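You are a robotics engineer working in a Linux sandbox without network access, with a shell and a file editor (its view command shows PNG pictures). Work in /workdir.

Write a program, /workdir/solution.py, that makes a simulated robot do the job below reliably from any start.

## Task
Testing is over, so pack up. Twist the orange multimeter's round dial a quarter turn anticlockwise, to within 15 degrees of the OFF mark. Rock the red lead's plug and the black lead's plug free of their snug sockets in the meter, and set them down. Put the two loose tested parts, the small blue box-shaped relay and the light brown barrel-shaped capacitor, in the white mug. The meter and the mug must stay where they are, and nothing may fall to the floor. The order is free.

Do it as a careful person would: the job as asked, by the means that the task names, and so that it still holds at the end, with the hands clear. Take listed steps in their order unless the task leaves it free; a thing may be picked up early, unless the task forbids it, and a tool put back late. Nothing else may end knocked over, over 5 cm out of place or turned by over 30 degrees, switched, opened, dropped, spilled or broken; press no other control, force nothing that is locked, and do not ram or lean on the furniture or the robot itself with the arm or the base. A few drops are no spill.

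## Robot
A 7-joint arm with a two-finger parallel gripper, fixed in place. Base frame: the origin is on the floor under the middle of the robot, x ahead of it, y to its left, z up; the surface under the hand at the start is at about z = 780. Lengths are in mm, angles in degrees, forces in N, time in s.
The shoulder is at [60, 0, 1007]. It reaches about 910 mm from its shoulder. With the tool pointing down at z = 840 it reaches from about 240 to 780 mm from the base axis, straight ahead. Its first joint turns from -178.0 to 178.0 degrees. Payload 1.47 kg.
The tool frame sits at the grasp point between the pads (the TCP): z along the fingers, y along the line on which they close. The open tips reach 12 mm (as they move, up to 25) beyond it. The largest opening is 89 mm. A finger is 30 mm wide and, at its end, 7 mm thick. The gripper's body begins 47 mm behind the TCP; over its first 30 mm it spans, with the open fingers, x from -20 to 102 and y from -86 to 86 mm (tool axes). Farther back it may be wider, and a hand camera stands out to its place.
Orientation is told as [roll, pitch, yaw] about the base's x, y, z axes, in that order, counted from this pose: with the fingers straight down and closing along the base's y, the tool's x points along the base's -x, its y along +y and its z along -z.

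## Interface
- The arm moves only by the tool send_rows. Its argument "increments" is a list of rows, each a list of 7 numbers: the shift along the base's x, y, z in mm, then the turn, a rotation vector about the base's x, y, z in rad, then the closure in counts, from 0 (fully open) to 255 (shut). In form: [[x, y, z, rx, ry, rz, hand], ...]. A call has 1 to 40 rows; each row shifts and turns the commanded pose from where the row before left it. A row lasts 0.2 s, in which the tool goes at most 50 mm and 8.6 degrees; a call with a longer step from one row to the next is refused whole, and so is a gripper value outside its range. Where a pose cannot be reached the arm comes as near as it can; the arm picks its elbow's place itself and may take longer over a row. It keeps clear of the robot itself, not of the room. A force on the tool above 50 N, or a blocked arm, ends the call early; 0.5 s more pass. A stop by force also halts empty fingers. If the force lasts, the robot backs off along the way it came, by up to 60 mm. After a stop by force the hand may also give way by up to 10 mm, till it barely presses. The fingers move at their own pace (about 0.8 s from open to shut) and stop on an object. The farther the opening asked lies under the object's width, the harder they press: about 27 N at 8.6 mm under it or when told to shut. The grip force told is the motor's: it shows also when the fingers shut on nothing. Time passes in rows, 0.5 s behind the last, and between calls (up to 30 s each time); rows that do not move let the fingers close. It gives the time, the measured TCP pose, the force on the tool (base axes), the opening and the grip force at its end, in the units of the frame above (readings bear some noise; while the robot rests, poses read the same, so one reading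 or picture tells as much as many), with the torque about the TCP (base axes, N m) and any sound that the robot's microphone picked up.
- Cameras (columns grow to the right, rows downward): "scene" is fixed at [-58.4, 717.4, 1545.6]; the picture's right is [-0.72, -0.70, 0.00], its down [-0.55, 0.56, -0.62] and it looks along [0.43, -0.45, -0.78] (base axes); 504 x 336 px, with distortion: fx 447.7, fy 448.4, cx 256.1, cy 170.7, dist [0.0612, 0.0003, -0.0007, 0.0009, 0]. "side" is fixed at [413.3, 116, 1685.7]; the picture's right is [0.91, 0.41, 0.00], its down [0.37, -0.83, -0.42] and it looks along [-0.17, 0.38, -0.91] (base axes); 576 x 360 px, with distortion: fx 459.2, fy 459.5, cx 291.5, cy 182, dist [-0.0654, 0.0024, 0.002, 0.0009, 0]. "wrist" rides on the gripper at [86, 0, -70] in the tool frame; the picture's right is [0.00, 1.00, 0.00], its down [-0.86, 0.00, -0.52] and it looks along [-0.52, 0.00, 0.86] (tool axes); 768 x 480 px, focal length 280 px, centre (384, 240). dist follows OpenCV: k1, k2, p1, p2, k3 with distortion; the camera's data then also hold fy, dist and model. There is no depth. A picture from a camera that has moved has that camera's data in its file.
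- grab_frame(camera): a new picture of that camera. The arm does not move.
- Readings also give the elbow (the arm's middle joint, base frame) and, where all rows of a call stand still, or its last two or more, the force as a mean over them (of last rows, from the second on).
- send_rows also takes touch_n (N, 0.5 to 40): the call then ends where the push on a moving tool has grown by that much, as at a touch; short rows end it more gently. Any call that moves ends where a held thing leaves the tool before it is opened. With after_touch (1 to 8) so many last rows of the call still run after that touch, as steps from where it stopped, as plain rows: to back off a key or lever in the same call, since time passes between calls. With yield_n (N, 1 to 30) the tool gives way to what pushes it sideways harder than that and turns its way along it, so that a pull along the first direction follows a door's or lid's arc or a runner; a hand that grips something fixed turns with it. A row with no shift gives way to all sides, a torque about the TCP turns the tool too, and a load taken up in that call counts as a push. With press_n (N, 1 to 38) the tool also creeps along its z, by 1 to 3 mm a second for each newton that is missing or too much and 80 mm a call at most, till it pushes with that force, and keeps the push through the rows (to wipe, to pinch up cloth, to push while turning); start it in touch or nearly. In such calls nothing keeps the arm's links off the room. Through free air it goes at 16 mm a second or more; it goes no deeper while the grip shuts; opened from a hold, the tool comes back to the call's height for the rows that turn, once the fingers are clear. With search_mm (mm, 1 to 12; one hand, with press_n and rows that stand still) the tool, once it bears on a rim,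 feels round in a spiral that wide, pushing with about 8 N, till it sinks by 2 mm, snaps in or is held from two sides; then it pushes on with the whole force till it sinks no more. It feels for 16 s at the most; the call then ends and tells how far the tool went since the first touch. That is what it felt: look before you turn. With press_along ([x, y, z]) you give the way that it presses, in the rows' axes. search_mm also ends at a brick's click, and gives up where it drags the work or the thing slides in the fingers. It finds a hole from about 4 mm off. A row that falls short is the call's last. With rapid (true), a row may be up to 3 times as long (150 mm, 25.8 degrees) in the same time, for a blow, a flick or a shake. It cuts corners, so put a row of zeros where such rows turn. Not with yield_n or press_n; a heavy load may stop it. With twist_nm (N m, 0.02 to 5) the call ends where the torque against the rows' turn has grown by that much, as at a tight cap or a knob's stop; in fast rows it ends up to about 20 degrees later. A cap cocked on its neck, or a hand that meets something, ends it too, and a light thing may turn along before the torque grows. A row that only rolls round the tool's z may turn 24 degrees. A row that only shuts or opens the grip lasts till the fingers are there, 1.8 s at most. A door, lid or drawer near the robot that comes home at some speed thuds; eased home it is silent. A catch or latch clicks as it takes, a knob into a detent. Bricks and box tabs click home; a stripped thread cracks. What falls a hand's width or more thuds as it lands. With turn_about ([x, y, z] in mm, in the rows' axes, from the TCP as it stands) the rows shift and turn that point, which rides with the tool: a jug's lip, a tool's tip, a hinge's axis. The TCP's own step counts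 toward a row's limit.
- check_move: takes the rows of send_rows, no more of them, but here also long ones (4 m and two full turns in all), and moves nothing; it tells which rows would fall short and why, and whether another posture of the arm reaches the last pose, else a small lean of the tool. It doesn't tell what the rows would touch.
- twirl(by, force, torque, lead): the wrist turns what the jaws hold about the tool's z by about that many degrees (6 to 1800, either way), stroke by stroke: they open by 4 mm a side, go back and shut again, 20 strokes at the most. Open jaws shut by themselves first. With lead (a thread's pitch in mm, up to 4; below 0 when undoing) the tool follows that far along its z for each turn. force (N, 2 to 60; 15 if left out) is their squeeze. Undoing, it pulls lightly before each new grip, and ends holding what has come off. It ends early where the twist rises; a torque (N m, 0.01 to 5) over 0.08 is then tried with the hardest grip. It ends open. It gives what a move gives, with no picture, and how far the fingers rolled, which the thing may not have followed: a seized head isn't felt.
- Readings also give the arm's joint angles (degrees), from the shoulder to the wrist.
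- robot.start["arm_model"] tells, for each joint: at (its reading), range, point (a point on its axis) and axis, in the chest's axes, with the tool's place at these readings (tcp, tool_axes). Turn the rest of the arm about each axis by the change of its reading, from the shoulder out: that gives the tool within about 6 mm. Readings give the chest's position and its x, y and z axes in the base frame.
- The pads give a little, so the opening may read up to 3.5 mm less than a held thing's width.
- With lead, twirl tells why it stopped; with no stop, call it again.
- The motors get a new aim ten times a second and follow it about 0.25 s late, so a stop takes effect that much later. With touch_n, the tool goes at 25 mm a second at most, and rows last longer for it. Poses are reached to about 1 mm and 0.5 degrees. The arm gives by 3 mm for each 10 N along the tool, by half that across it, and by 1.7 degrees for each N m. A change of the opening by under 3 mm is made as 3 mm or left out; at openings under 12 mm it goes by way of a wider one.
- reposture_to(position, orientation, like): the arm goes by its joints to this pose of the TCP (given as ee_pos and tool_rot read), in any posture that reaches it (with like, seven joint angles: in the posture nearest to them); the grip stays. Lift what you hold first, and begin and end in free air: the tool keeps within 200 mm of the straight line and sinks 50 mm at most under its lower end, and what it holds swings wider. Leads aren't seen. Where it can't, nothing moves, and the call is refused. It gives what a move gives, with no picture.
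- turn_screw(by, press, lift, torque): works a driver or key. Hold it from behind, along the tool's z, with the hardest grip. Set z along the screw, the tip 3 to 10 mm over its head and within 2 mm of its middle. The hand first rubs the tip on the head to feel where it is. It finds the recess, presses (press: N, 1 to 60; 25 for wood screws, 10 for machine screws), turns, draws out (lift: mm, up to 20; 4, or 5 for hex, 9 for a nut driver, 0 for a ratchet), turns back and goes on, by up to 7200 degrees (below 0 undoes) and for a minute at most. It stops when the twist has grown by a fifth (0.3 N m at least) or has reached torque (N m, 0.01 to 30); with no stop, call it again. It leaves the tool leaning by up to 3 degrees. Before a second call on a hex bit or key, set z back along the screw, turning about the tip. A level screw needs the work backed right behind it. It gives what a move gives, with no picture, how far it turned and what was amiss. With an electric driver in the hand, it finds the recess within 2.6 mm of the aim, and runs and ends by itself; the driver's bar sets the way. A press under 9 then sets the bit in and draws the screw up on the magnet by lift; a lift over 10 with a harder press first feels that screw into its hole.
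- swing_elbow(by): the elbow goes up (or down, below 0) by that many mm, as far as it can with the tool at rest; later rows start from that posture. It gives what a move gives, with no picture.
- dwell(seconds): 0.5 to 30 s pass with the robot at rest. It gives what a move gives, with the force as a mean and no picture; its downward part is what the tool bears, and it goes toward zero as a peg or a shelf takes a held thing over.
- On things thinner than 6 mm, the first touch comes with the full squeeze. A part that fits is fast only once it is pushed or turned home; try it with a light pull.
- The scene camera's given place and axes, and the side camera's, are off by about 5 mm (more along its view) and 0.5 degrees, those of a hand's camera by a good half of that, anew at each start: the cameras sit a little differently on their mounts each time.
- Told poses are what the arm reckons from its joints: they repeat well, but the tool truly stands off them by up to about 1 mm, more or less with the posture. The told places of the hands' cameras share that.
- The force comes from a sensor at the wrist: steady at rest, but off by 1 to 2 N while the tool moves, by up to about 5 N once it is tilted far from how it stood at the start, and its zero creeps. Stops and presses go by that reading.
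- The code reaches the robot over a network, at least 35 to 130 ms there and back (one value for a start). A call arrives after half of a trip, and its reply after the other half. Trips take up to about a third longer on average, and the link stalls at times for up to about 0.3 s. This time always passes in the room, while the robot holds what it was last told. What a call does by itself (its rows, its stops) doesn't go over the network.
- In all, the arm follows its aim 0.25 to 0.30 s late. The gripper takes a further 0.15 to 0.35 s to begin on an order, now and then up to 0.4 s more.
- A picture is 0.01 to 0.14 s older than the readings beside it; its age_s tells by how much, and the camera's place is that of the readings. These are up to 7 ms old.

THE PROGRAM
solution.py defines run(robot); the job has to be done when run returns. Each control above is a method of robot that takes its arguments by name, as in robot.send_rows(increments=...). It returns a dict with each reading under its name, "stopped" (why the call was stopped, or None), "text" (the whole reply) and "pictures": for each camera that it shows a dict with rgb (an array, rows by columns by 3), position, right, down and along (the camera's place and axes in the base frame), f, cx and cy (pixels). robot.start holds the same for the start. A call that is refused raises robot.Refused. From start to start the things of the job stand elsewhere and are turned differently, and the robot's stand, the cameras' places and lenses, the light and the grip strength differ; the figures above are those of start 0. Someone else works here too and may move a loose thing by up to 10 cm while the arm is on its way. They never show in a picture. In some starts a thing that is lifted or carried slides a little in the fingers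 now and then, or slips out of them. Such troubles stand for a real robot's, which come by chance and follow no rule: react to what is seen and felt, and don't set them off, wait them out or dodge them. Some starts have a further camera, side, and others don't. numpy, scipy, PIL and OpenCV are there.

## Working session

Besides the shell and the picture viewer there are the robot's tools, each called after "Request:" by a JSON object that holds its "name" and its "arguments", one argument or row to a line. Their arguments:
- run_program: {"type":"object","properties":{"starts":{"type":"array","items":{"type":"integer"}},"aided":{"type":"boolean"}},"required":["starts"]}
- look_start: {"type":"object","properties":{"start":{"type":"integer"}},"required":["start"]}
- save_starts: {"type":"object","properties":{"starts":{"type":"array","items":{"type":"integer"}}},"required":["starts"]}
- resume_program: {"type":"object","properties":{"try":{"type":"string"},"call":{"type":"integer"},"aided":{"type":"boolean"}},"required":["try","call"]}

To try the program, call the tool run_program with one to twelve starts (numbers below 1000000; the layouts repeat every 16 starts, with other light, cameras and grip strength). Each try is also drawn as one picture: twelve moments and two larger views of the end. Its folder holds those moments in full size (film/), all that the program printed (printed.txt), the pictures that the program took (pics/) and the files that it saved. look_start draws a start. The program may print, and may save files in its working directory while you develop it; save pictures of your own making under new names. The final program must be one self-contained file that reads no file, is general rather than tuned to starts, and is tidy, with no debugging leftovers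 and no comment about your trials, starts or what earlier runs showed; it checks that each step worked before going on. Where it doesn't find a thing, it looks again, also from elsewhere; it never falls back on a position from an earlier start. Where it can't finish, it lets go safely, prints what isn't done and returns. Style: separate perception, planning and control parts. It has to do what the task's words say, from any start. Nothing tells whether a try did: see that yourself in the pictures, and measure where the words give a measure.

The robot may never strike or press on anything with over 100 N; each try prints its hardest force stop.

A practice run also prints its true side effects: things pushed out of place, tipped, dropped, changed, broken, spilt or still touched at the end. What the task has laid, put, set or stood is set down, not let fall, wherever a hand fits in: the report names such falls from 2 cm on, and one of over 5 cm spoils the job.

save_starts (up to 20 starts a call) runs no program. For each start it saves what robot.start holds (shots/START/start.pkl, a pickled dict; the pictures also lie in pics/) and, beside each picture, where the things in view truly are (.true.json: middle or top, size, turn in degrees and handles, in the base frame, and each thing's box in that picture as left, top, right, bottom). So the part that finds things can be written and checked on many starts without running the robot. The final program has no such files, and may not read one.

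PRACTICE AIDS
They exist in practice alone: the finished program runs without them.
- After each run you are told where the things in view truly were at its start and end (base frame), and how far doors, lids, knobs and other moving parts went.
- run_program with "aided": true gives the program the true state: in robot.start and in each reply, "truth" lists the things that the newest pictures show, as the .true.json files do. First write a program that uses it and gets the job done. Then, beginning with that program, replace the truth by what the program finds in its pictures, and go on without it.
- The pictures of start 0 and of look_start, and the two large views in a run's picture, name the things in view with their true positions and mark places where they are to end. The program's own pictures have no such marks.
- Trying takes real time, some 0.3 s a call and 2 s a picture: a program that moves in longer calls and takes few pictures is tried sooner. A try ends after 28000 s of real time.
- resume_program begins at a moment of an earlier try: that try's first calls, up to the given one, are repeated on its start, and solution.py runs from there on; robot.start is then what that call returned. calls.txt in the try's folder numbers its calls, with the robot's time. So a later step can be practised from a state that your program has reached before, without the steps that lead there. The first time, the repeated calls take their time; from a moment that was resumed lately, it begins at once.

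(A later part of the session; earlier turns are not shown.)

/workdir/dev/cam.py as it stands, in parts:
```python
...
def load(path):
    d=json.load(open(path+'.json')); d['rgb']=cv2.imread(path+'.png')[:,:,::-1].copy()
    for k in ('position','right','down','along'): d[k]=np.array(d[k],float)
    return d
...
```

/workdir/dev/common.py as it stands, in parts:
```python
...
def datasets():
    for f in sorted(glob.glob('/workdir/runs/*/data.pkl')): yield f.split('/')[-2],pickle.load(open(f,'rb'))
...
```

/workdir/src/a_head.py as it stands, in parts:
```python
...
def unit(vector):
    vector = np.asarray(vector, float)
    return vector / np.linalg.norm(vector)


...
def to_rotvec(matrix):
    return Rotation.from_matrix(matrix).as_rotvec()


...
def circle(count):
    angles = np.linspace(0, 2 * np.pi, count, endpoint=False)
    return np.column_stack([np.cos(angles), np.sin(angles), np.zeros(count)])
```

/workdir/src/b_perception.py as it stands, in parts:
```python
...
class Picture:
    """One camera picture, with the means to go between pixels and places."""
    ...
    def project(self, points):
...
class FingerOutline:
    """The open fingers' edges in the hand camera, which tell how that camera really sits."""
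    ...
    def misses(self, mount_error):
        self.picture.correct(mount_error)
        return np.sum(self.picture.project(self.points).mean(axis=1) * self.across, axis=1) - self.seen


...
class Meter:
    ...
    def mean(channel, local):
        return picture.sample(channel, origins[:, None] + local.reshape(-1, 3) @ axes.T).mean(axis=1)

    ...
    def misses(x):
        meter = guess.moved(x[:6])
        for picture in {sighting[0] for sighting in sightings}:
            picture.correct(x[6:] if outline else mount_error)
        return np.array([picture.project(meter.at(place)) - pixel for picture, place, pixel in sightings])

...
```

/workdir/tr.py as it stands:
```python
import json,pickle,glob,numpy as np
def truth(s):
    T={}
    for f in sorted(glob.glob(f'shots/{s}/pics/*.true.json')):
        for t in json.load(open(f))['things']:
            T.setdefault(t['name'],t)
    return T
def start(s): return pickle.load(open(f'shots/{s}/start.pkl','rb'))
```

```bash
cd /workdir && cat src/b_perception.py
```

```text
# ======================================================================================
# Perception: pictures
# ======================================================================================

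class Picture:
    """One camera picture, with the means to go between pixels and places."""

    def __init__(self, data, mount_error=None):
        self.rgb = np.asarray(data["rgb"], np.float32)
        self.told_position = np.array(data["position"], float)
        self.told_axes = np.column_stack([data["right"], data["down"], data["along"]])
        self.focal = np.array([data["f"], data.get("fy", data["f"])], float)
        self.centre = np.array([data["cx"], data["cy"]], float) - 0.5
        self.dist = np.array(data.get("dist", np.zeros(5)), float)
        self.correct(np.zeros(6) if mount_error is None else mount_error)

    def correct(self, mount_error):
        """Applies a shift and a turn of the camera, both in its own axes."""
        self.position = self.told_position + self.told_axes @ mount_error[:3]
        self.axes = self.told_axes @ from_rotvec(mount_error[3:])

    def project(self, points):
        local = (np.asarray(points, float) - self.position) @ self.axes
        flat = np.clip(local[..., :2] / np.maximum(local[..., 2:], 1.0), -2.0, 2.0)
        if self.dist.any():
            k1, k2, p1, p2, k3 = self.dist
            x, y = flat[..., 0], flat[..., 1]
            r2 = x * x + y * y
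            gain = 1 + r2 * (k1 + r2 * (k2 + r2 * k3))
            flat = np.stack([x * gain + 2 * p1 * x * y + p2 * (r2 + 2 * x * x),
                             y * gain + 2 * p2 * x * y + p1 * (r2 + 2 * y * y)], -1)
        return flat * self.focal + self.centre

    def ray(self, pixel):
        flat = ((np.asarray(pixel, float) - self.centre) / self.focal).reshape(1, 1, 2)
        flat = cv2.undistortPoints(flat, np.eye(3), self.dist).ravel()
        return unit(self.axes @ np.r_[flat, 1.0])

    def place(self, pixel, height):
        """Where the pixel's ray comes down to this height; None if it doesn't."""
        ray = self.ray(pixel)
        if ray[2] > -0.1:
            return None
        return self.position + ray * (height - self.position[2]) / ray[2]

    def pixels_per_mm(self, point):
        return self.focal[0] / max((point - self.position) @ self.axes[:, 2], 1.0)

    def shows(self, points, margin=0.0):
        pixels = self.project(points)
        size = np.array(self.rgb.shape[1::-1])
        return np.all((pixels >= margin) & (pixels <= size - 1 - margin), axis=-1)

    def sample(self, channel, points):
        """The channel's values where the points are seen, 0 outside the picture."""
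        pixels = self.project(points)
        return ndimage.map_coordinates(channel, [pixels[..., 1], pixels[..., 0]], order=1)

    @cached_property
    def smooth(self):
        return np.moveaxis(cv2.GaussianBlur(self.rgb, (0, 0), 0.7), -1, 0)

    @cached_property
    def light(self):
        return self.smooth.mean(axis=0)

    @cached_property
    def orange(self):
        r, g, b = self.smooth
        return np.clip(np.minimum(r - g, g - b) / (r + 20) / 0.12, 0, 1)

    @cached_property
    def red(self):
        r, g, _ = self.smooth
        return np.clip((r - g) / (r + 20), 0, 1)


def grid(xs, ys, z=0.0):
    """Points on a level grid, as rows (along y) by columns (along x) by 3."""
    x, y = np.meshgrid(xs, ys)
    return np.stack([x, y, np.full(x.shape, z)], -1)


def blobs(mask, least_area):
    """The pixels (column, row) of each connected patch of the mask, largest first."""
    count, labels, stats, _ = cv2.connectedComponentsWithStats(mask.astype(np.uint8))
    large = [i for i in range(1, count) if stats[i, cv2.CC_STAT_AREA] >= least_area]
    large.sort(key=lambda i: -stats[i, cv2.CC_STAT_AREA])
    return [np.argwhere(labels == i)[:, ::-1].astype(float) for i in large]


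# ======================================================================================
# Perception: the hand camera's mount
# ======================================================================================

class FingerOutline:
    """The open fingers' edges in the hand camera, which tell how that camera really sits."""

    def __init__(self, pictures, tool_poses):
        self.picture = copy(pictures[0])
        logs = [np.log(picture.light + 10) for picture in pictures]
        self.slopes = [(cv2.Sobel(log, -1, 1, 0), cv2.Sobel(log, -1, 0, 1)) for log in logs]
        pos, rot = tool_poses[0]
        edges = [np.linspace(*np.multiply(edge, [1, side, 1]), 8) for edge in FINGER_EDGES for side in (1, -1)]
        self.points = pos + np.array(edges) @ rot.T
        self.picture.correct(np.zeros(6))
        ends = self.picture.project(self.points[:, [0, -1]])
        self.across = np.array([unit((end - begin)[::-1] * [1, -1]) for begin, end in ends])
        self.strength = [sum(np.sqrt(np.abs(dx * x + dy * y)) for dx, dy in self.slopes) for x, y in self.across]

        shifts = np.stack(np.meshgrid(*[np.arange(-10, 10.1, 0.5)] * 3), -1).reshape(-1, 3)
        scores = sum(self.picture.sample(strength, points[::2] - (shifts @ self.picture.axes.T)[:, None]).sum(axis=1)
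                     for strength, points in zip(self.strength, self.points))
        self.rough_error = np.r_[shifts[scores.argmax()], 0, 0, 0]
        self.seen = np.zeros(len(edges))
        self.seen = self.misses(self.rough_error) + self._offsets()

    def _offsets(self):
        """How far, in pixels, each edge lies from where it is expected now."""
        steps, offsets = np.arange(-2.5, 2.6, 0.25), []
        for strength, points, across in zip(self.strength, self.points, self.across):
            pixels = self.picture.project(points) + steps[:, None, None] * across
            profile = ndimage.map_coordinates(strength, [pixels[..., 1], pixels[..., 0]], order=1).mean(axis=1)
            weight = np.clip(profile - 0.85 * profile.max(), 0, None)
            offsets.append(np.average(steps, weights=weight))
        return np.array(offsets)

    def misses(self, mount_error):
        self.picture.correct(mount_error)
        return np.sum(self.picture.project(self.points).mean(axis=1) * self.across, axis=1) - self.seen


# ======================================================================================
# Perception: the meter
# ======================================================================================

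@dataclass
class Meter:
    """The meter's face: origin at the dial's axis; u to the right, v up the face, n out of it."""
    origin: np.ndarray
    axes: np.ndarray

    u = property(lambda self: self.axes[:, 0])
    v = property(lambda self: self.axes[:, 1])
    n = property(lambda self: self.axes[:, 2])
    back = property(lambda self: np.cross(UP, self.u))
    bench_z = property(lambda self: self.origin[2] - DIAL_ABOVE_BENCH)

    def at(self, local):
        return self.origin + np.asarray(local, float) @ self.axes.T

    def direction(self, angle):
        """The direction in the face at this angle anticlockwise from u."""
        return self.axes @ level(angle)

    def moved(self, change):
        return Meter(self.origin + change[:3], from_rotvec(change[3:]) @ self.axes)


def _face_score(picture, origins, axes):
    """How well an orange rim round a dark face with a light display fits at each origin."""
    def mean(channel, local):
        return picture.sample(channel, origins[:, None] + local.reshape(-1, 3) @ axes.T).mean(axis=1)

    rim = np.vstack([grid([-44, 44], np.linspace(-50, 130, 10)).reshape(-1, 3),
                     grid(np.linspace(-30, 30, 5), [-60, 140]).reshape(-1, 3)])
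    inside = grid([-32, 32], np.linspace(-30, 124, 8))
    display = mean(picture.light, grid([-30, 0, 30], [75, 117]))
    face = mean(picture.light, grid([-28, -10, 10, 28], [-24, 38]))
    contrast = np.clip((display - face) / (display + face + 10) / 0.2, -1, 1)
    return mean(picture.orange, rim) - mean(picture.orange, inside) + 0.4 * contrast


def spot_meter(picture, bench_z):
    """The meter's rough pose and its score; (None, 0) if it isn't in the picture."""
    def best_near(centre, yaws, reach, step):
        shifts = grid(*[np.arange(-reach, reach + 1, step)] * 2).reshape(-1, 3)
        found = []
        for yaw in yaws:
            axes = turn(UP, yaw) @ turn([1, 0, 0], METER_TILT)
            scores = _face_score(picture, centre + shifts - 40 * axes[:, 1], axes)
            found.append((scores.max(), yaw, centre + shifts[scores.argmax()], axes))
        return max(found, key=lambda item: item[0])

    best = (None, 0.0)
    mask = cv2.morphologyEx((picture.orange > 0.7).astype(np.uint8), cv2.MORPH_CLOSE, np.ones((7, 7)))
    for pixels in blobs(mask, 100)[:4]:
        centre = picture.place(pixels.mean(axis=0), bench_z + DIAL_ABOVE_BENCH + 19)
        if centre is None:
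            continue
        _, yaw, centre, _ = best_near(centre, np.arange(0, 360, 6), 72, 6)
        score, _, centre, axes = best_near(centre, yaw + np.arange(-6, 7, 1.5), 8, 1)
        if score > max(best[1], 0.85):
            best = (Meter(centre - 40 * axes[:, 1], axes), score)
    return best


def _landmark_patterns(step):
    """Each landmark of the face: its place, the channel that shows it, and how it looks."""
    offsets = grid(*[np.arange(-6.5, 6.6, step)] * 2)[..., :2]
    disc = np.linalg.norm(offsets, axis=-1) < SOCKET_RADIUS
    patterns = [(np.array([u, SOCKET_V, 0.7]), "red", disc) for u in SPARE_SOCKETS_U]
    for u, v in DISPLAY_CORNERS:
        inward = offsets * np.sign(np.mean(DISPLAY_CORNERS, axis=0) - (u, v))
        soft = np.clip(inward / step + 0.5, 0, 1).prod(axis=-1)
        patterns.append((np.array([u, v, 0.0]), "light", soft[5:-5, 5:-5]))
    return [(place, channel, cv2.GaussianBlur(look.astype(np.float32), (0, 0), 0.6 / step))
            for place, channel, look in patterns]


def _peak(scores):
    """Column and row of the highest score, between the samples; None at the border."""
    row, col = np.unravel_index(scores.argmax(), scores.shape)
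    if not (0 < row < scores.shape[0] - 1 and 0 < col < scores.shape[1] - 1):
        return None
    lines = (scores[row, col - 1:col + 2], scores[row - 1:row + 2, col])
    return np.array([col, row]) + [0.5 * (a - c) / min(a - 2 * b + c, -1e-9) for a, b, c in lines]


def find_landmarks(picture, meter, reach, step=0.5):
    """Sightings (picture, place on the face, pixel) of the landmarks, near where they are expected."""
    sightings = []
    for place, channel, look in _landmark_patterns(step):
        margin = int(reach / step)
        span = (np.arange(look.shape[0] + 2 * margin) - margin - look.shape[0] // 2) * step
        patch = picture.sample(getattr(picture, channel), meter.at(place + grid(span, span)))
        scores = cv2.matchTemplate(patch, look, cv2.TM_CCOEFF_NORMED)
        peak = _peak(scores)
        if peak is None or scores.max() < 0.8:
            continue
        seen = meter.at(place + np.r_[(peak - margin) * step, 0.0])
        if picture.shows(seen, margin=6):
            sightings.append((picture, place, picture.project(seen)))
    return sightings


def fit_meter(sightings, guess, mount_error, outline=None, trust=(15.0, 0.1)):
    """Fits the meter's pose to the sightings; with the fingers' outline, the camera's mount too.

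    `trust` is how far the guess may be off in height (mm) and tilt (rad).
    Returns the meter, the mount error and the number of sightings that agree.
    """
    def misses(x):
        meter = guess.moved(x[:6])
        for picture in {sighting[0] for sighting in sightings}:
            picture.correct(x[6:] if outline else mount_error)
        return np.array([picture.project(meter.at(place)) - pixel for picture, place, pixel in sightings])

    def residuals(x):
        spread = np.r_[50, 50, trust[0], trust[1], trust[1], 0.5, MOUNT_SPREAD][:len(x)]
        return np.r_[misses(x).ravel() / 1.0, outline.misses(x[6:]) / 0.2 if outline else [], x / spread]

    start = np.r_[np.zeros(6), mount_error] if outline else np.zeros(6)
    x = least_squares(residuals, start, loss="soft_l1", f_scale=1.5, x_scale="jac").x
    agreeing = int(np.sum(np.linalg.norm(misses(x), axis=1) < 2.5))
    return guess.moved(x[:6]), (x[6:] if outline else mount_error), agreeing


def locate_meter(picture, guess, mount_error, trust=(15.0, 0.1)):
    """The meter's exact pose and its sightings in one close picture; (None, []) if it isn't there."""
    meter = guess
    for reach in (8, 3):
        sightings = find_landmarks(picture, meter, reach)
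        if len(sightings) < 4:
            return None, []
        meter, _, agreeing = fit_meter(sightings, guess, mount_error, trust=trust)
    return (meter, sightings) if agreeing >= 4 else (None, [])


def read_dial(picture, meter):
    """The angle of the white stripe on the dial's bar, anticlockwise from u; None if unclear."""
    def stripe(angle, side):
        local = grid(np.linspace(9, 18, 10), [side], BAR_TOP)[0] @ turn(UP, angle).T
        return picture.sample(picture.light, meter.at(local)).mean()

    angles = np.arange(0.0, 360.0, 2.0)
    centre, left, right = (np.array([stripe(a, side) for a in angles]) for side in (0, 2.8, -2.8))
    contrast = (centre - np.maximum(left, right)) / (centre + 10)
    if contrast.max() < 0.15:
        return None
    best = angles[contrast.argmax()]
    weight = np.clip(contrast - 0.4 * contrast.max(), 0, None) * (np.abs(wrap(angles - best)) < 20)
    return best + np.average(wrap(angles - best), weights=weight)


def plug_is_seated(picture, meter, socket_u):
    """Seen from the display's side, a seated plug hides a piece of the orange rim."""
    body = meter.at([[socket_u, SOCKET_V, height] for height in np.linspace(6, PLUG_LENGTH, 17)])
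    eye, local = (picture.position - meter.origin) @ meter.axes, (body - meter.origin) @ meter.axes
    behind = eye + (local - eye) * (eye[2] / (eye[2] - local[:, 2:]))
    before_rim = (behind[:, 1] < -56) & (behind[:, 1] > -62)
    return picture.sample(picture.orange, body[before_rim]).mean() < 0.5
```

```bash
cd /workdir && cat src/d_control.py dev/collect.py dev/common.py dev/t_meter2.py dev/t_gba.py
```

```text
# ======================================================================================
# Control
# ======================================================================================

class Arm:
    """Moves the tool between absolute poses, and keeps track of the commanded pose."""

    def __init__(self, robot):
        self.robot = robot
        self.reading = robot.start
        self.pos, self.rot = self.measured_pose()
        self.closure = self._closure(self.opening)
        self.base = np.array(robot.start["arm_model"]["point"][0]) + robot.start["chest position"]

    @property
    def opening(self):
        return float(self.reading["opening"])

    @property
    def force(self):
        return np.array(self.reading.get("mean force", self.reading["force"]), float)

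    def measured_pose(self):
        turned = Rotation.from_euler("xyz", self.reading["tool_rot"], degrees=True).as_matrix()
        return np.array(self.reading["ee_pos"], float), turned @ FINGERS_DOWN

    @staticmethod
    def _closure(opening):
        return int(round(np.clip(255 * (1 - opening / FULL_OPENING), 0, 255)))

    def _rows(self, poses):
        rows, pos, rot = [], self.pos, self.rot
        for next_pos, next_rot in poses:
            step = np.r_[next_pos - pos, to_rotvec(next_rot @ rot.T)]
            rows.append([float(value) for value in step] + [self.closure])
            pos, rot = next_pos, next_rot
        return rows

    def path(self, pos, rot, step=45.0, step_turn=8.0):
        """Poses along a straight line, spinning the way round that the last joint allows."""
        lean0, spin0 = lean_and_spin(self.rot)
        lean1, spin1 = lean_and_spin(rot)
        bearing0, bearing1 = heading(self.pos - self.base), heading(pos - self.base)
        joint = self.reading["joint angles"][6]
        joint0 = joint + wrap(last_joint(bearing0, spin0) - joint)
        spin = wrap(spin1 - spin0)
        if abs(joint0 + wrap(bearing1 - bearing0) - spin) > 180 and abs(spin) > 30:
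            spin -= 360 * np.sign(spin)
        swing = np.hypot(spin, np.degrees(np.linalg.norm(lean1 - lean0)))
        count = int(max(np.linalg.norm(pos - self.pos) / step, 1.05 * swing / step_turn)) + 1
        return [(self.pos + (pos - self.pos) * s,
                 from_rotvec(lean0 + (lean1 - lean0) * s) @ turn(UP, spin0 + spin * s) @ FINGERS_DOWN)
                for s in np.arange(1, count + 1) / count]

    def follow(self, poses, **guards):
        """Runs through the poses; True if the last one was reached without a stop."""
        for first in range(0, len(poses), 40):
            part = poses[first:first + 40]
            self.reading = self.robot.send_rows(increments=self._rows(part), **guards)
            pos, rot = self.measured_pose()
            if self.reading["stopped"] or "out of reach" in self.reading["text"]:
                self.pos, self.rot = pos, rot
                return False
            self.pos, self.rot = part[-1]
        return True

    def move(self, pos, rot=None, step=45.0, step_turn=8.0, opening=None, **guards):
        if opening is not None:
            self.closure = self._closure(opening)
        rot = self.rot if rot is None else rot
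        return self.follow(self.path(np.asarray(pos, float), rot, step, step_turn), **guards)

    def travel(self, pos, rot=None, step=45.0, opening=None):
        """A move through free air that ends with the elbow up; fails if it doesn't get there."""
        for _ in range(3):
            self.pos, self.rot = self.measured_pose()
            arrived = self.move(pos, rot, step, opening=opening)
            if self.reading["stopped"]:
                break
            self._raise_elbow()
            if arrived:
                return True
        return False

    def _raise_elbow(self):
        sideways = level(heading(self.pos - WRIST_LENGTH * self.rot[:, 2] - self.base) + 90)
        if abs((self.reading["elbow"] - self.base) @ sideways) > 70:
            self.reading = self.robot.swing_elbow(by=250)

    def grip(self, opening):
        """Opens or shuts the fingers in place and returns the opening that they reach."""
        self.closure = self._closure(opening)
        self.follow([(self.pos, self.rot)])
        return self.opening

import pickle
FULL_OPENING=88.9; WRIST_LENGTH=247
def lean_and_spin(rot):
    axis=np.cross(-UP,rot[:,2]); s=np.linalg.norm(axis)
    lean=axis*(np.arctan2(s,-rot[2,2])/s) if s>1e-9 else np.zeros(3)
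    return lean, heading(-(from_rotvec(-lean)@rot)[:,0])
def last_joint(b,s): return wrap(b-s-180)
CP=np.array([86.,0,-70]); 
def looking(target,dirn,dist,side):
    d=unit(dirn); s=unit(side-d*(d@side)); R=turn(np.cross(d,s),31.1)@tool_axes(d,s)
    return target-d*dist-R@CP,R
def run(robot):
    a=Arm(robot); T={}; out={}
    def tr(d):
        for t in d.get('truth',[]): T[t['name']]=t
    tr(robot.start)
    def shot(name,c='wrist'):
        d=robot.grab_frame(camera=c); tr(d); out[name]=dict(pic=d['pictures'][c],pose=a.measured_pose(),truth=dict(T),q=a.reading['joint angles'],opening=a.opening)
    def go(p,R,**k):
        ok=a.travel(p,R,**k); ok or print(a.reading['t'],ok,np.round(np.linalg.norm(a.measured_pose()[0]-p),1),a.reading['joint angles'],'' if ok else [l for l in a.reading['text'].split('\n') if 'reach' in l or 'stop' in l])
    d=T['multimeter dial']; hd=heading(d['axis']); hd=47 if hd>25 else 2
    h=level(hd); u=level(hd-90); v=h*np.cos(np.radians(28.8))+UP*np.sin(np.radians(28.8)); n=np.cross(u,v); o=np.array(d['pivot'])-.5*u-.7*v
    go(o+260*n-60*h,tool_axes(-n,-u)); shot('m0')
    go(*looking(o+35*v,-n,200,-u)); shot('m1')
    go(o+100*n+25*v+25*u,tool_axes(-n,-u)); shot('m2')
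    go(o+100*n+15*v,tool_axes(-n,v)); shot('m3')
    go(o+110*n+20*v-15*u,tool_axes(-n,u+v)); shot('m4')
    X=level(hd-47); Y=level(hd+43)
    c=o-260*h-20*u; c[2]=780
    go(*looking(c,-UP,340,-X-Y*0+0*UP+Y*2)); shot('s0'); shot('scene','scene')
    if 'side' in robot.start['pictures']: shot('side','side')
    m=np.array(T['mug']['centre'])-19*Y; m[2]=875
    go(m-110*X+90*UP,tool_axes(-UP,-X)); shot('g0')
    go(m-130*X+90*UP,tool_axes(-UP,Y)); shot('g1')
    go(*looking(m,-UP-0.25*X,150,X)); 
    p,R=a.pos,a.rot; shot('g2')
    go(m-150*X+90*UP,tool_axes(-UP,Y))
    for nm,k in (('bulged brown capacitor','c'),('blue relay','r')):
        p=np.array(T[nm]['centre']); out_=unit((p-a.base)*[1,1,0])
        go(p+90*UP,tool_axes(-UP,turn(UP,-135)@out_*0+turn(UP,120)@out_)); shot(k+'0')
        go(p+90*UP,tool_axes(-UP,turn(UP,-110)@out_)); shot(k+'1')
    pickle.dump(out,open('data.pkl','wb'))
import glob,pickle,sys,time,json
sys.path.insert(0,'/workdir')
for f in sorted(glob.glob('/workdir/src/[ab]_*.py')): exec(compile(open(f).read(),f,'exec'))
from tr import truth,start
def datasets():
    for f in sorted(glob.glob('/workdir/runs/*/data.pkl')): yield f.split('/')[-2],pickle.load(open(f,'rb'))
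def true_meter(T):
    d=T['multimeter dial']; hd=47.2 if heading(d['axis'])>25 else 2.2
    ax=turn(UP,hd-90)@turn([1,0,0],28.8); return Meter(np.array(d['pivot']),ax)
np.set_printoptions(precision=1,suppress=True,linewidth=200)
exec(open('dev/common.py').read())
allres={}; F=[]; E=[]; ME={}
for name,D in datasets():
    tm=true_meter(D['m4']['truth']); me=np.zeros(6)
    m,sc=spot_meter(Picture(D['m0']['pic']),780); S=[]; ns=[]; pics={}
    ks=('m0','m1','m2','m3','m4'); t=time.time()
    ol=FingerOutline([Picture(D[k]['pic']) for k in ks],[D[k]['pose'] for k in ks]); me=ol.rough_error; t=time.time()-t
    for k in ('m1','m2','m3','m4'):
        pics[k]=p=Picture(D[k]['pic'],me); m2,s=locate_meter(p,m,me); ns.append(len(s)); S+=s; m=m2
    m,me,ag=fit_meter(S,m,me,ol); F.append(ol.misses(me)); ME[name]=(me,m.origin,m.axes)
    r=np.array([p.project(m.at(pl))-px for p,pl,px in S])
    for p,pl,px in S:
        ray=p.ray(px); e=(p.position-m.origin)@m.axes; d=ray@m.axes; q=e+d*(pl[2]-e[2])/d[2]; allres.setdefault(tuple(pl),[]).append(q-pl)
    E.append(np.r_[(m.origin-tm.origin)@tm.axes,np.degrees(to_rotvec(tm.axes.T@m.axes))])
    print(name,ag,f'{r.std():.2f} {t:.1f}',E[-1],ol.rough_error[:3],me[:3],np.degrees(me[3:]),np.array([read_dial(p,m) for p in pics.values()]))
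for k,v in allres.items(): print(np.array(k),len(v),np.round(np.mean(v,0),2).tolist(),np.round(np.std(v,0),2).tolist())
print(np.round(np.mean(F,0),2).tolist(),np.round(np.std(F,0),2).tolist()); print(np.mean(E,0),np.std(E,0)); print(np.mean([v[0][:3] for v in ME.values()],0),np.degrees(np.mean([v[0][3:] for v in ME.values()],0)))
pickle.dump(ME,open('dev/me.pkl','wb'))
exec(open('dev/common.py').read())
np.set_printoptions(precision=2)
ME=pickle.load(open('dev/me.pkl','rb')); DS=[]
for name,D in datasets():
    me,o,ax=ME[name]; m=Meter(o,ax); ks=('m0','m1','m2','m3','m4')
    ol=FingerOutline([Picture(D[k]['pic']) for k in ks],[D[k]['pose'] for k in ks])
    V=[]
    for k in ks:
        p=Picture(D[k]['pic'],me); s=find_landmarks(p,m,3); V.append((p,[tuple(x[1]) for x in s],np.array([x[2] for x in s])))
    DS.append((name,ol,V,true_meter(D['m4']['truth']),me))
L=sorted({l for d in DS for v in d[2] for l in v[1]}); N=len(DS); sgn=np.array([1,-1]*5)
def res(x,show=False):
    sc,off,dl,fe=x[0],x[1:7],x[7:7+3*len(L)].reshape(-1,3),x[25:30]; P=x[30:].reshape(N,-1); r=[dl[:,:2].ravel()/.3,dl[:,2]/[.3 if l[2] else .02 for l in L]]
    for (name,ol,V,tm,_),q in zip(DS,P):
        me=q[:6]; m=Meter(tm.origin+tm.axes@off[:3]+q[6:9],from_rotvec(q[9:12])@tm.axes@from_rotvec(off[3:]))
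        r+=[me/MOUNT_SPREAD,q[6:9]/0.8,q[9:12]/0.002,[q[12]/FS]]
        for p,ls,px in V:
            p.correct(me); p.focal=np.array([279.5,279.5])*(1+q[12]); r.append((p.project(m.at([(np.array(l)+dl[L.index(l)])*(1+sc) for l in ls]))-px).ravel()/.5)
        ol.picture.focal=np.array([279.5,279.5])*(1+q[12])
        r.append((ol.misses(me)-np.repeat(fe,2)*sgn)/.25)
        if show: print(name,me[:3],np.degrees(me[3:]),q[6:9],round(q[12]*100,2),r[-1]*.25)
    return np.concatenate(r)
for FS in (1e-5,):
    s=least_squares(res,np.zeros(30+13*N),x_scale='jac',loss='soft_l1',f_scale=2); x=s.x
    res(x,True); print('cost',s.cost,len(s.fun),'scale%',x[0]*100,'off',x[1:4],np.degrees(x[4:7]),'fe',x[25:30]); print(np.array(L)+x[7:25].reshape(-1,3)); print(DS[0][1].across[::2])
    print(x[30:].reshape(N,-1)[:,:3].mean(0))
```

```bash
cd /workdir && sed -i 's/s=find_landmarks(p,m,3); V.append((p,\[tuple(x\[1\]) for x in s\],np.array(\[x\[2\] for x in s\])))/s=find_landmarks(p,m,3); s and V.append((p,[tuple(x[1]) for x in s],np.array([x[2] for x in s])))/' dev/t_gba.py && time timeout 550 python dev/t_gba.py
```

```text
007_start12 [-1.72  0.62 -4.6 ] [-0.08  0.36  0.03] [1.53 0.52 0.29] 0.0 [ 0.34  1.22 -0.22 -0.37  0.02 -0.35  0.55  0.47 -0.01  1.05]
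007_start2 [ 1.59  2.16 -0.15] [0.76 0.02 0.04] [ 0.48 -0.05  0.19] -0.0 [-0.25 -0.18 -0.08 -0.12  0.02  0.45  0.06 -0.05 -0.76 -0.13]
007_start3 [-2.06  0.31 -3.99] [-0.57  0.19 -0.22] [ 0.38 -0.5   0.39] -0.0 [ 0.42  0.38  0.03 -0.37  0.07 -0.28  0.34  0.54  0.02  0.04]
008_start19 [ 4.35 -1.89 -1.01] [-0.03 -0.52 -0.24] [-0.38 -0.89 -0.39] -0.0 [-0.71 -0.66  0.    0.27  1.    0.4  -0.48 -0.35 -0.08 -0.69]
009_start0 [ 1.9  -1.    1.57] [ 0.21 -1.06 -0.19] [-1.06 -0.46 -0.24] -0.0 [-0.85 -1.18 -0.24 -0.18  0.26  0.28 -0.1   0.09 -0.32 -1.25]
009_start1 [ 2.74 -0.66 -6.48] [ 0.21 -0.34 -0.45] [-0.63 -1.05 -0.8 ] -0.0 [-0.58 -1.85  0.22 -0.21  0.75  0.2  -0.66  0.24 -0.15 -1.52]
009_start10 [1.26 1.4  4.38] [ 0.    0.1  -0.19] [0.54 1.96 0.99] 0.0 [ 0.17  0.71 -0.16  0.15 -0.2   0.41  0.34 -0.5   0.25  0.69]
009_start15 [ 0.44 -0.25  2.54] [-0.5   0.24 -0.02] [ 1.39 -0.13  0.23] 0.0 [ 0.06  0.42 -0.47  0.1   0.16  0.08  0.3  -0.37  0.2  -0.08]
009_start4 [-0.45 -4.62  1.66] [ 0.25 -0.16 -0.36] [-1.86  0.15 -0.21] -0.0 [-0.45 -0.55 -0.28 -0.25  0.39 -0.08  0.04  0.71 -0.11 -1.01]
009_start6 [ 1.87 -0.58  1.25] [ 0.53  0.02 -0.13] [-1.11  0.18 -0.41] -0.0 [-0.6  -0.18 -0.01 -0.2   0.25  0.29 -0.14  0.01 -0.25 -0.1 ]
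009_start7 [-0.11  2.38 -2.64] [ 0.13  0.42 -0.26] [-0.06 -0.27  0.46] -0.0 [ 0.39 -0.73 -0.26 -0.19 -0.06  0.23  0.28  0.08  0.05  0.41]
009_start9 [-2.52  2.18 -1.17] [0.15 0.18 0.16] [-0.36  0.63 -0.44] 0.0 [ 0.4   0.31 -0.27 -0.32 -0.36  0.02  0.41  0.45  0.41  0.86]
cost 515.0321483762323 946 scale% 0.27501106070804177 off [-0.52 -0.28 -2.84] [ 0.27  0.05 -0.11] fe [-0.49 -1.62 -3.06 -3.4  -1.32]
[[-33.87  70.9    0.  ]
 [-33.83 120.93  -0.  ]
 [-27.02 -44.4    0.61]
 [ -9.   -44.43   0.6 ]
 [ 33.88  70.91   0.  ]
 [ 33.85 120.91  -0.  ]]
[[-0.96 -0.27]
 [ 0.94 -0.35]
 [ 0.85 -0.52]
 [ 0.85 -0.53]
 [-0.   -1.  ]]
[ 0.61  0.   -0.72]
real	0m13.716s
user	0m18.276s
sys	0m1.326s
```

```bash
cd /workdir && time python dev/t_meter2.py; cat tr.py; cat shots/0/*wrist*.true.json | head -60
```

```text
007_start12 19 0.98 0.3 [ 0.4  1.2 -2.9  0.3  0.6 -0.4] [-1.  2. -4.] [-1.3  3.  -4. ] [0.6 0.2 0.1] [38.9 43.3 44.1 45. ]
007_start2 20 0.81 0.3 [-0.1  0.2 -2.6  0.4  1.2 -0.2] [1.5 2.  1.5] [1.9 4.2 0.6] [ 1.4 -0.1  0.1] [44.6 45.2 41.7 43.5]
007_start3 21 0.33 0.3 [-0.   0.3 -2.4 -0.1  0.4 -0.3] [-1.5  2.5 -3.5] [-1.4  2.3 -3. ] [-0.  -0.  -0.1] [44.1 42.5 42.7 43.9]
008_start19 24 0.46 0.3 [ 0.5 -0.7 -3.1  0.4  0.5  0.1] [ 3.5 -1.   0. ] [ 4.   0.1 -0.2] [ 0.6 -0.4 -0.3] [47.2 43.6 42.3 43. ]
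009_start0 24 0.67 0.3 [-1.  -1.3 -2.9  0.4  0.9 -0.5] [ 0.  -0.5  3. ] [2.2 0.9 2.6] [ 0.8 -1.1 -0.1] [47.9 44.6 42.  43. ]
009_start1 23 0.84 0.3 [-0.3 -1.7 -3.5  0.3  0.6 -0.2] [ 2.5  0.  -5. ] [ 3.4  1.4 -5.1] [ 0.9 -0.6 -0.3] [48.8 45.3 40.8 43.3]
009_start10 22 0.57 0.3 [-1.3  1.9 -2.7  0.5  0.3 -0.1] [1.5 2.5 5.5] [1.  3.2 5. ] [ 0.5  0.2 -0.2] [43.2 41.9 43.2 45. ]
009_start15 24 0.35 0.3 [ 0.7  0.6 -3.1  0.   0.  -0. ] [1.  1.5 3. ] [0.5 1.3 3.5] [-0.1  0.2  0. ] [43.4 43.  43.4 44.5]
009_start4 24 0.62 0.3 [-2.1 -1.5 -2.8  0.5  0.6 -0.2] [-0.5 -4.   3. ] [ 0.2 -2.7  2.7] [ 0.8 -0.4 -0.2] [46.4 44.6 42.2 43.8]
009_start6 24 0.73 0.3 [-1.4 -1.  -3.1  0.5  0.7 -0.1] [ 2.  -0.5  3. ] [1.9 1.4 2.2] [ 1.1 -0.  -0.1] [43.6 45.6 41.2 44.2]
009_start7 24 0.60 0.3 [-0.4 -0.2 -2.4  0.5  0.6 -0.1] [ 1.   3.5 -1.5] [ 0.3  4.5 -1.8] [ 0.7  0.3 -0.2] [46.9 42.3 43.3 44.7]
009_start9 24 0.43 0.3 [-1.1 -0.2 -3.4  0.4  0.6 -0.1] [-2.5  3.   0. ] [-2.4  4.4 -0.5] [0.8 0.2 0.2] [44.5 42.7 43.  44.6]
[-27.  -44.3   0.7] 48 [0.05, 0.11, -0.0] [0.34, 0.3, 0.0]
[ -9.  -44.3   0.7] 48 [0.02, 0.0, -0.0] [0.35, 0.26, 0.0]
[-34.   70.7   0. ] 48 [0.12, 0.16, -0.0] [0.46, 0.34, 0.0]
[34.  70.7  0. ] 48 [-0.16, 0.14, 0.0] [0.48, 0.39, 0.0]
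[-34. 121.   0.] 44 [0.14, -0.11, -0.0] [0.53, 0.4, 0.0]
[ 34. 121.   0.] 41 [-0.21, -0.13, -0.0] [0.59, 0.41, 0.0]
[-1.34, 1.17, -0.1, -0.18, -0.52, 0.8, -0.1, 0.18, 0.6, -0.56] [0.7, 0.65, 0.19, 0.27, 0.4, 0.36, 0.37, 0.21, 0.45, 0.48]
[-0.5 -0.2 -2.9  0.3  0.6 -0.2] [0.8 1.  0.3 0.2 0.3 0.2]
[0.9 2.  0.2] [ 0.7 -0.1 -0.1]
import json,pickle,glob,numpy as np
def truth(s):
    T={}
    for f in sorted(glob.glob(f'shots/{s}/pics/*.true.json')):
        for t in json.load(open(f))['things']:
            T.setdefault(t['name'],t)
    return T
def start(s): return pickle.load(open(f'shots/{s}/start.pkl','rb'))
real	0m8.799s
user	0m11.883s
sys	0m0.571s
cat: 'shots/0/*wrist*.true.json': No such file or directory
```

```bash
cd /workdir && cat > dev/t_edge.py <<'EOF'
exec(open('dev/common.py').read())
np.set_printoptions(precision=2)
name,D=next(datasets()); p=Picture(D['m1']['pic']); pos,rot=D['m1']['pose']
fe=[float(a) for a in sys.argv[1:]]
for e,f,ax in zip(FINGER_EDGES,fe,(1,0,1,1,2)):
    e=np.array(e); px=p.project(pos+e@rot.T); across=unit((px[1]-px[0])[::-1]*[1,-1])
    d=np.eye(3)[ax]; g=(p.project(pos+(e+d)@rot.T)-px).mean(0)@across
    print(np.round(e+d*(-f/g),2).tolist(), round(g,2))
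EOF
python dev/t_edge.py -0.49 -1.62 -3.06 -3.4 -1.32
cat > dev/v_edge.py <<'EOF'
exec(open('dev/common.py').read())
ME=pickle.load(open('dev/me.pkl','rb')); ims=[]
for name,D in list(datasets())[2:6]:
    p=Picture(D['m2']['pic'],ME[name][0]); pos,rot=D['m2']['pose']
    S=5; x0,y0=470,170
    im=np.clip(255*(p.rgb/255)**0.5,0,255).astype(np.uint8)[y0:y0+190,x0:x0+130]; im=cv2.resize(im,None,fx=S,fy=S,interpolation=cv2.INTER_CUBIC)
    for e in FINGER_EDGES:
        for q in p.project(pos+np.linspace(*np.array(e),4)@rot.T): cv2.circle(im,tuple(int(v) for v in (q-[x0,y0]+.5)*S),2,(255,0,0),-1)
    ims.append(im)
cv2.imwrite('m0.png',np.hstack(ims[:3])[...,::-1])
EOF
python dev/v_edge.py
```

```text
[[-10.0, 44.25, 11.5], [10.0, 44.25, 11.5]] -2.4
[[-13.57, 44.45, 6.0], [-13.57, 44.45, -19.0]] 1.13
[[15.0, 52.78, 10.0], [15.0, 52.78, 1.0]] 2.39
[[15.0, 53.69, -6.0], [15.0, 53.69, -21.0]] 2.85
[[15.0, 47.5, 12.86], [15.0, 50.5, 12.86]] 1.74
```

View /workdir/m0.png

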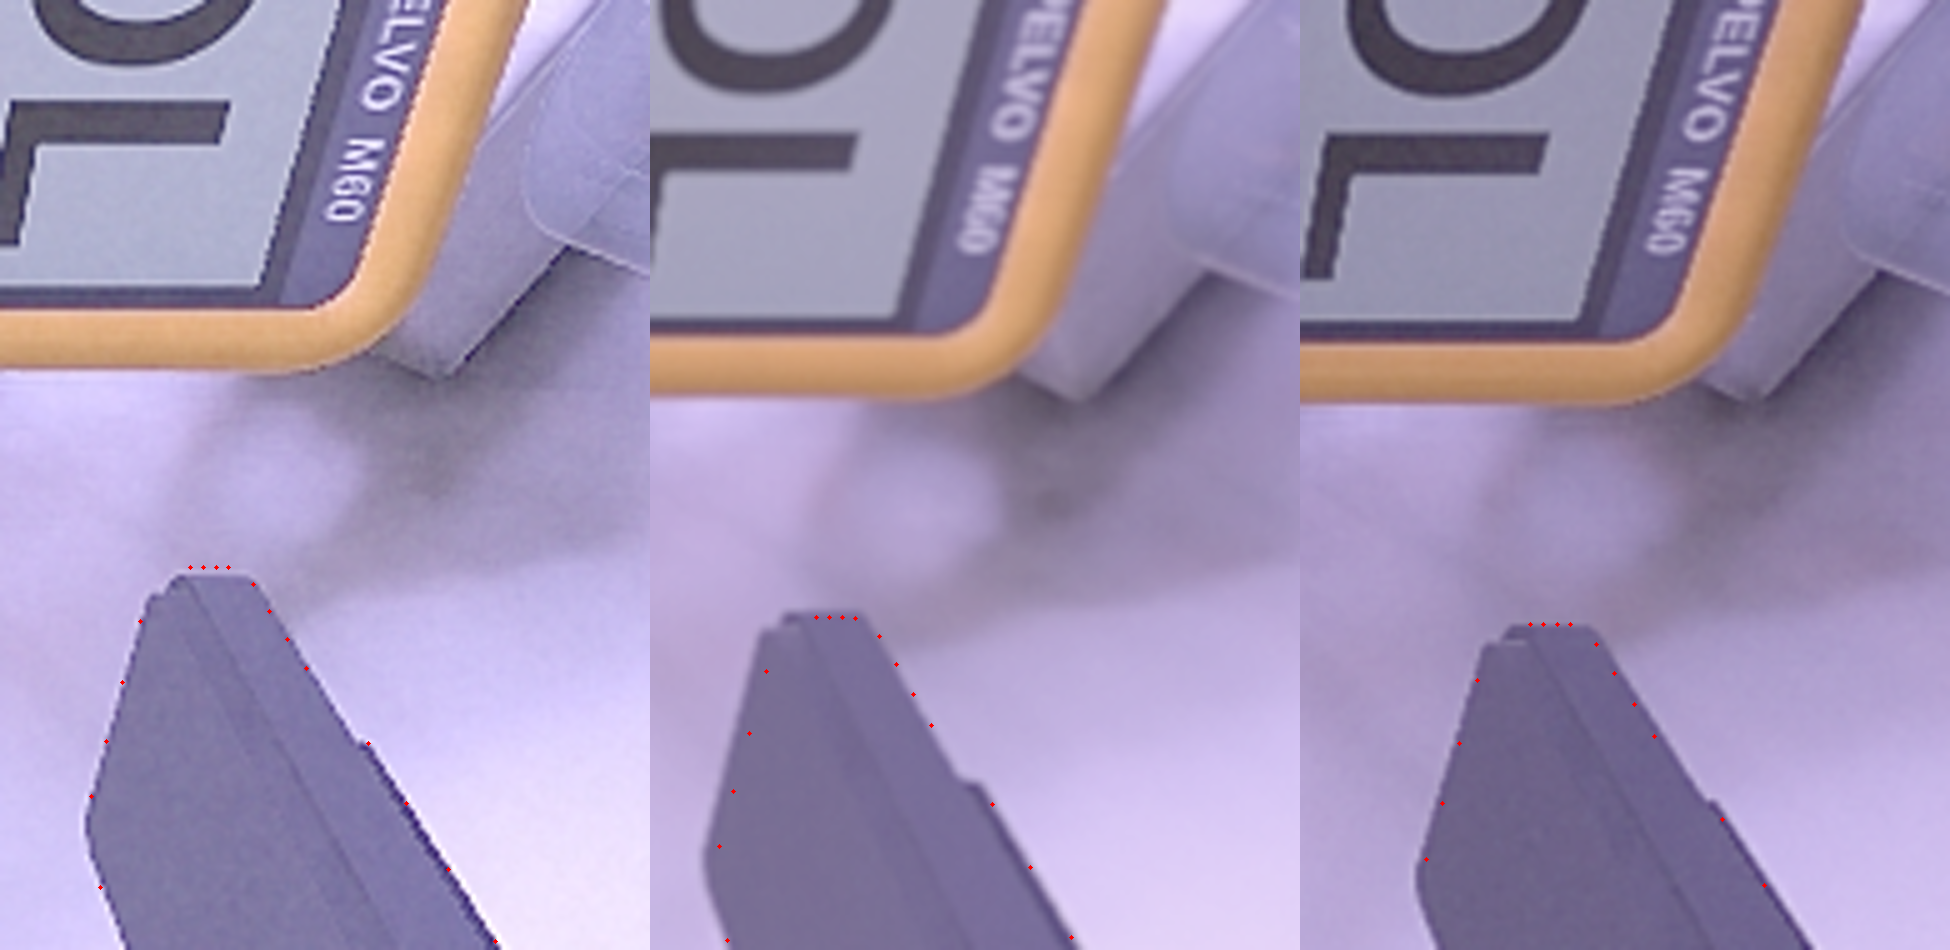

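```bash
cd /workdir && cat > dev/t_edge2.py <<'EOF'
exec(open('dev/common.py').read())
np.set_printoptions(precision=2)
for name,D in list(datasets())[2:6]:
    print(name)
    for k in ('m0','m1','m2','m3','m4','s0','g0','c0'):
        p=Picture(D[k]['pic']); pos,rot=D[k]['pose']
        ol=FingerOutline([p],[D[k]['pose']])
        print(k,(p.position-pos)@rot,np.degrees(to_rotvec(rot.T@p.axes@np.array([[0,-.856,-.517],[1,0,0],[0,-.517,.856]]).T)),D[k]['opening'],ol.rough_error[:3],-ol.misses(np.zeros(6)))
EOF
python dev/t_edge2.py
```

```text
007_start3
m0 [ 86.02   0.66 -68.21] [ 0.06  0.04 -0.02] 88.8 [-1.5  2.5 -3. ] [  1.73 -10.23   4.06   3.41   4.45   2.04   4.57   2.27   6.16  -7.63]
m1 [ 85.29   0.9  -68.87] [-0.01  0.1   0.1 ] 88.8 [-1.5  1.5 -2.5] [ 0.81 -9.63  3.37  4.52  3.69  3.28  3.7   3.62  4.14 -5.12]
m2 [ 85.81   0.96 -68.56] [0.05 0.1  0.07] 88.8 [-1.5  2.5 -3. ] [  1.17 -10.48   4.09   3.59   4.69   2.46   4.55   2.78   5.54  -9.96]
m3 [ 87.28   0.51 -68.36] [ 0.04 -0.09  0.04] 88.8 [-1.  3. -3.] [ 2.57 -9.08  3.69  1.47  5.98  0.27  4.16 -0.12  8.07 -8.73]
m4 [ 87.17  -0.19 -68.57] [ 0.04 -0.1   0.04] 88.8 [-0.5  3.  -2.5] [ 3.95 -7.17  2.4   0.1   4.67 -0.9   4.19 -1.56  9.32 -8.17]
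s0 [ 85.66   1.28 -69.35] [0.09 0.08 0.08] 88.8 [-2.   1.5 -2.5] [-0.11 -9.71  4.21  4.99  5.52  3.61  5.69  4.05  4.11 -5.4 ]
g0 [ 85.25   0.61 -68.9 ] [0.02 0.08 0.05] 88.8 [-1.5  1.5 -3. ] [ 1.48 -9.1   2.96  3.73  3.72  3.34  3.1   4.    3.8  -4.7 ]
c0 [ 84.89  -0.26 -68.95] [-0.12  0.02  0.05] 88.8 [-1.  1. -4.] [ 2.43 -8.25  0.74  3.28  0.84  2.47 -1.79  5.49  1.84 -4.52]
008_start19
m0 [ 86.22  -0.79 -69.88] [0.01 0.08 0.06] 88.9 [ 3.5 -0.5  0. ] [  7.88   7.55  -8.94  -8.05  -9.9   -8.48 -10.88  -9.42  -3.55   1.65]
m1 [ 86.28  -1.05 -70.14] [-0.03 -0.02 -0.03] 88.9 [ 3.5 -0.5  0. ] [  8.     8.25  -9.21  -7.51  -9.66  -8.56 -10.66  -9.76  -2.97   2.76]
m2 [ 86.85  -1.73 -69.92] [-0.01  0.07 -0.09] 88.9 [ 4.5 -0.5  1.5] [  9.55  10.2   -9.87 -10.81  -9.85 -11.42 -11.23 -12.84  -2.11   1.14]
m3 [ 84.87   0.03 -69.89] [ 0.04 -0.01 -0.  ] 88.9 [ 3.  -2.5 -1.5] [  7.47   6.21 -10.25  -4.83 -10.27  -2.21 -13.82  -2.16  -6.09   6.66]
m4 [ 85.83   0.96 -69.69] [ 0.01 -0.02  0.01] 88.9 [ 2.  -1.5 -1. ] [ 5.34  3.65 -5.58 -3.2  -5.82 -1.62 -9.35 -1.45 -4.24  4.59]
s0 [ 85.34  -0.87 -69.94] [ 0.01  0.09 -0.06] 88.9 [ 3.  -1.5 -0.5] [  8.75   7.41 -10.61  -5.83  -9.28  -6.05 -10.55  -6.97  -3.55   3.41]
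g0 [ 86.61  -0.45 -68.96] [ 0.01  0.03 -0.06] 88.9 [2.5 0.  0. ] [ 7.95  5.42 -7.07 -7.44 -6.07 -6.61 -7.56 -7.24  0.14  0.8 ]
c0 [ 87.3   -0.42 -69.6 ] [-0.04 -0.04 -0.  ] 88.9 [2.5 0.5 0. ] [ 6.73  4.66 -6.68 -6.48 -6.03 -7.92 -5.91 -9.01  0.41 -0.16]
009_start0
m0 [ 87.22  -1.85 -69.44] [ 0.01  0.01 -0.  ] 88.9 [ 0.  -0.5  3.5] [-3.53  2.18  1.93 -0.92  2.33 -2.84  2.35 -3.92 -4.02  3.05]
m1 [ 86.63  -1.06 -69.29] [-0.01  0.06  0.04] 88.9 [-0.5 -0.5  3. ] [-4.55  0.22  2.84  1.67  3.32 -0.34  3.7  -1.07 -3.59  3.19]
m2 [ 87.47  -1.57 -69.67] [-0.01  0.01  0.01] 88.9 [ 0.  -0.5  4. ] [-4.17  2.3   2.76 -1.03  3.62 -2.89  3.55 -3.95 -3.74  3.14]
m3 [ 84.92  -0.86 -69.69] [ 0.07 -0.04 -0.02] 88.9 [-0.5 -3.   1.5] [-4.93  0.97  0.27  3.48  0.36  4.37 -1.07  4.63 -9.03  9.54]
m4 [ 84.58   0.47 -69.75] [ 0.03 -0.1   0.01] 88.9 [-2. -3.  1.] [-8.13 -2.04  4.    7.45  3.14  8.53  1.98  9.44 -9.49 10.41]
s0 [ 86.36  -1.19 -69.05] [0.01 0.01 0.07] 88.9 [-0.5 -0.5  2. ] [-3.22 -0.1   1.41  1.56  2.95  0.33  2.87 -0.61 -3.89  3.37]
g0 [ 87.92  -0.05 -69.05] [0.03 0.04 0.07] 88.9 [-1.5  0.5  3. ] [-6.49 -1.91  6.8   1.97  8.81  0.41  8.67  0.21 -0.84  1.37]
c0 [ 87.79  -0.02 -68.99] [0.01 0.1  0.08] 88.9 [-2.  1.  2.] [-6.46 -3.41  6.47  3.17  8.19  0.71  9.65  0.35  3.36  0.73]
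009_start1
m0 [ 86.93  -1.43 -69.97] [ 0.14 -0.02  0.02] 88.8 [ 2.5  0.  -4.5] [ 11.48   0.15  -8.75  -3.11  -9.98  -2.35 -10.8   -3.03   0.33  -0.88]
m1 [ 86.8   -1.3  -69.45] [ 0.05  0.   -0.  ] 88.8 [ 2.5  0.5 -6. ] [ 11.65  -1.23  -8.24  -2.24  -9.25  -1.61 -12.17  -2.18   1.78  -1.79]
m2 [ 87.86  -1.78 -70.03] [ 0.1   0.03 -0.11] 88.8 [ 2.5  1.  -4.5] [11.77  0.22 -7.74 -4.43 -8.26 -4.12 -8.96 -5.15  2.5  -4.94]
m3 [ 85.58   0.21 -69.63] [-0.   -0.15  0.02] 88.8 [ 1.  -1.5 -6. ] [  7.83  -4.22  -6.76   2.48  -8.44   5.06 -11.77   5.36  -2.24   2.43]
m4 [ 85.12  -0.03 -69.72] [-0.09 -0.06 -0.03] 88.8 [ 1.  -1.5 -6.5] [  7.79  -4.44  -6.86   3.03  -8.42   5.77 -11.06   6.13  -2.96   1.17]
s0 [ 86.22  -0.83 -68.9 ] [ 0.15 -0.11  0.12] 88.8 [ 2.  -0.5 -5.5] [ 12.16  -2.09  -9.14  -1.11  -9.79   0.09 -10.67  -0.2    0.99  -1.11]
g0 [ 87.16  -0.28 -68.95] [0.13 0.04 0.08] 88.8 [ 1.5  0.5 -5. ] [10.54 -3.7  -5.9  -1.12 -6.32 -0.03 -7.04 -0.13  3.31 -3.08]
c0 [ 87.61   0.81 -69.8 ] [0.02 0.1  0.05] 88.8 [ 0.  0. -6.] [ 6.2  -6.53 -3.24  1.99 -2.82  2.44 -6.05  4.92  1.91 -2.43]
```

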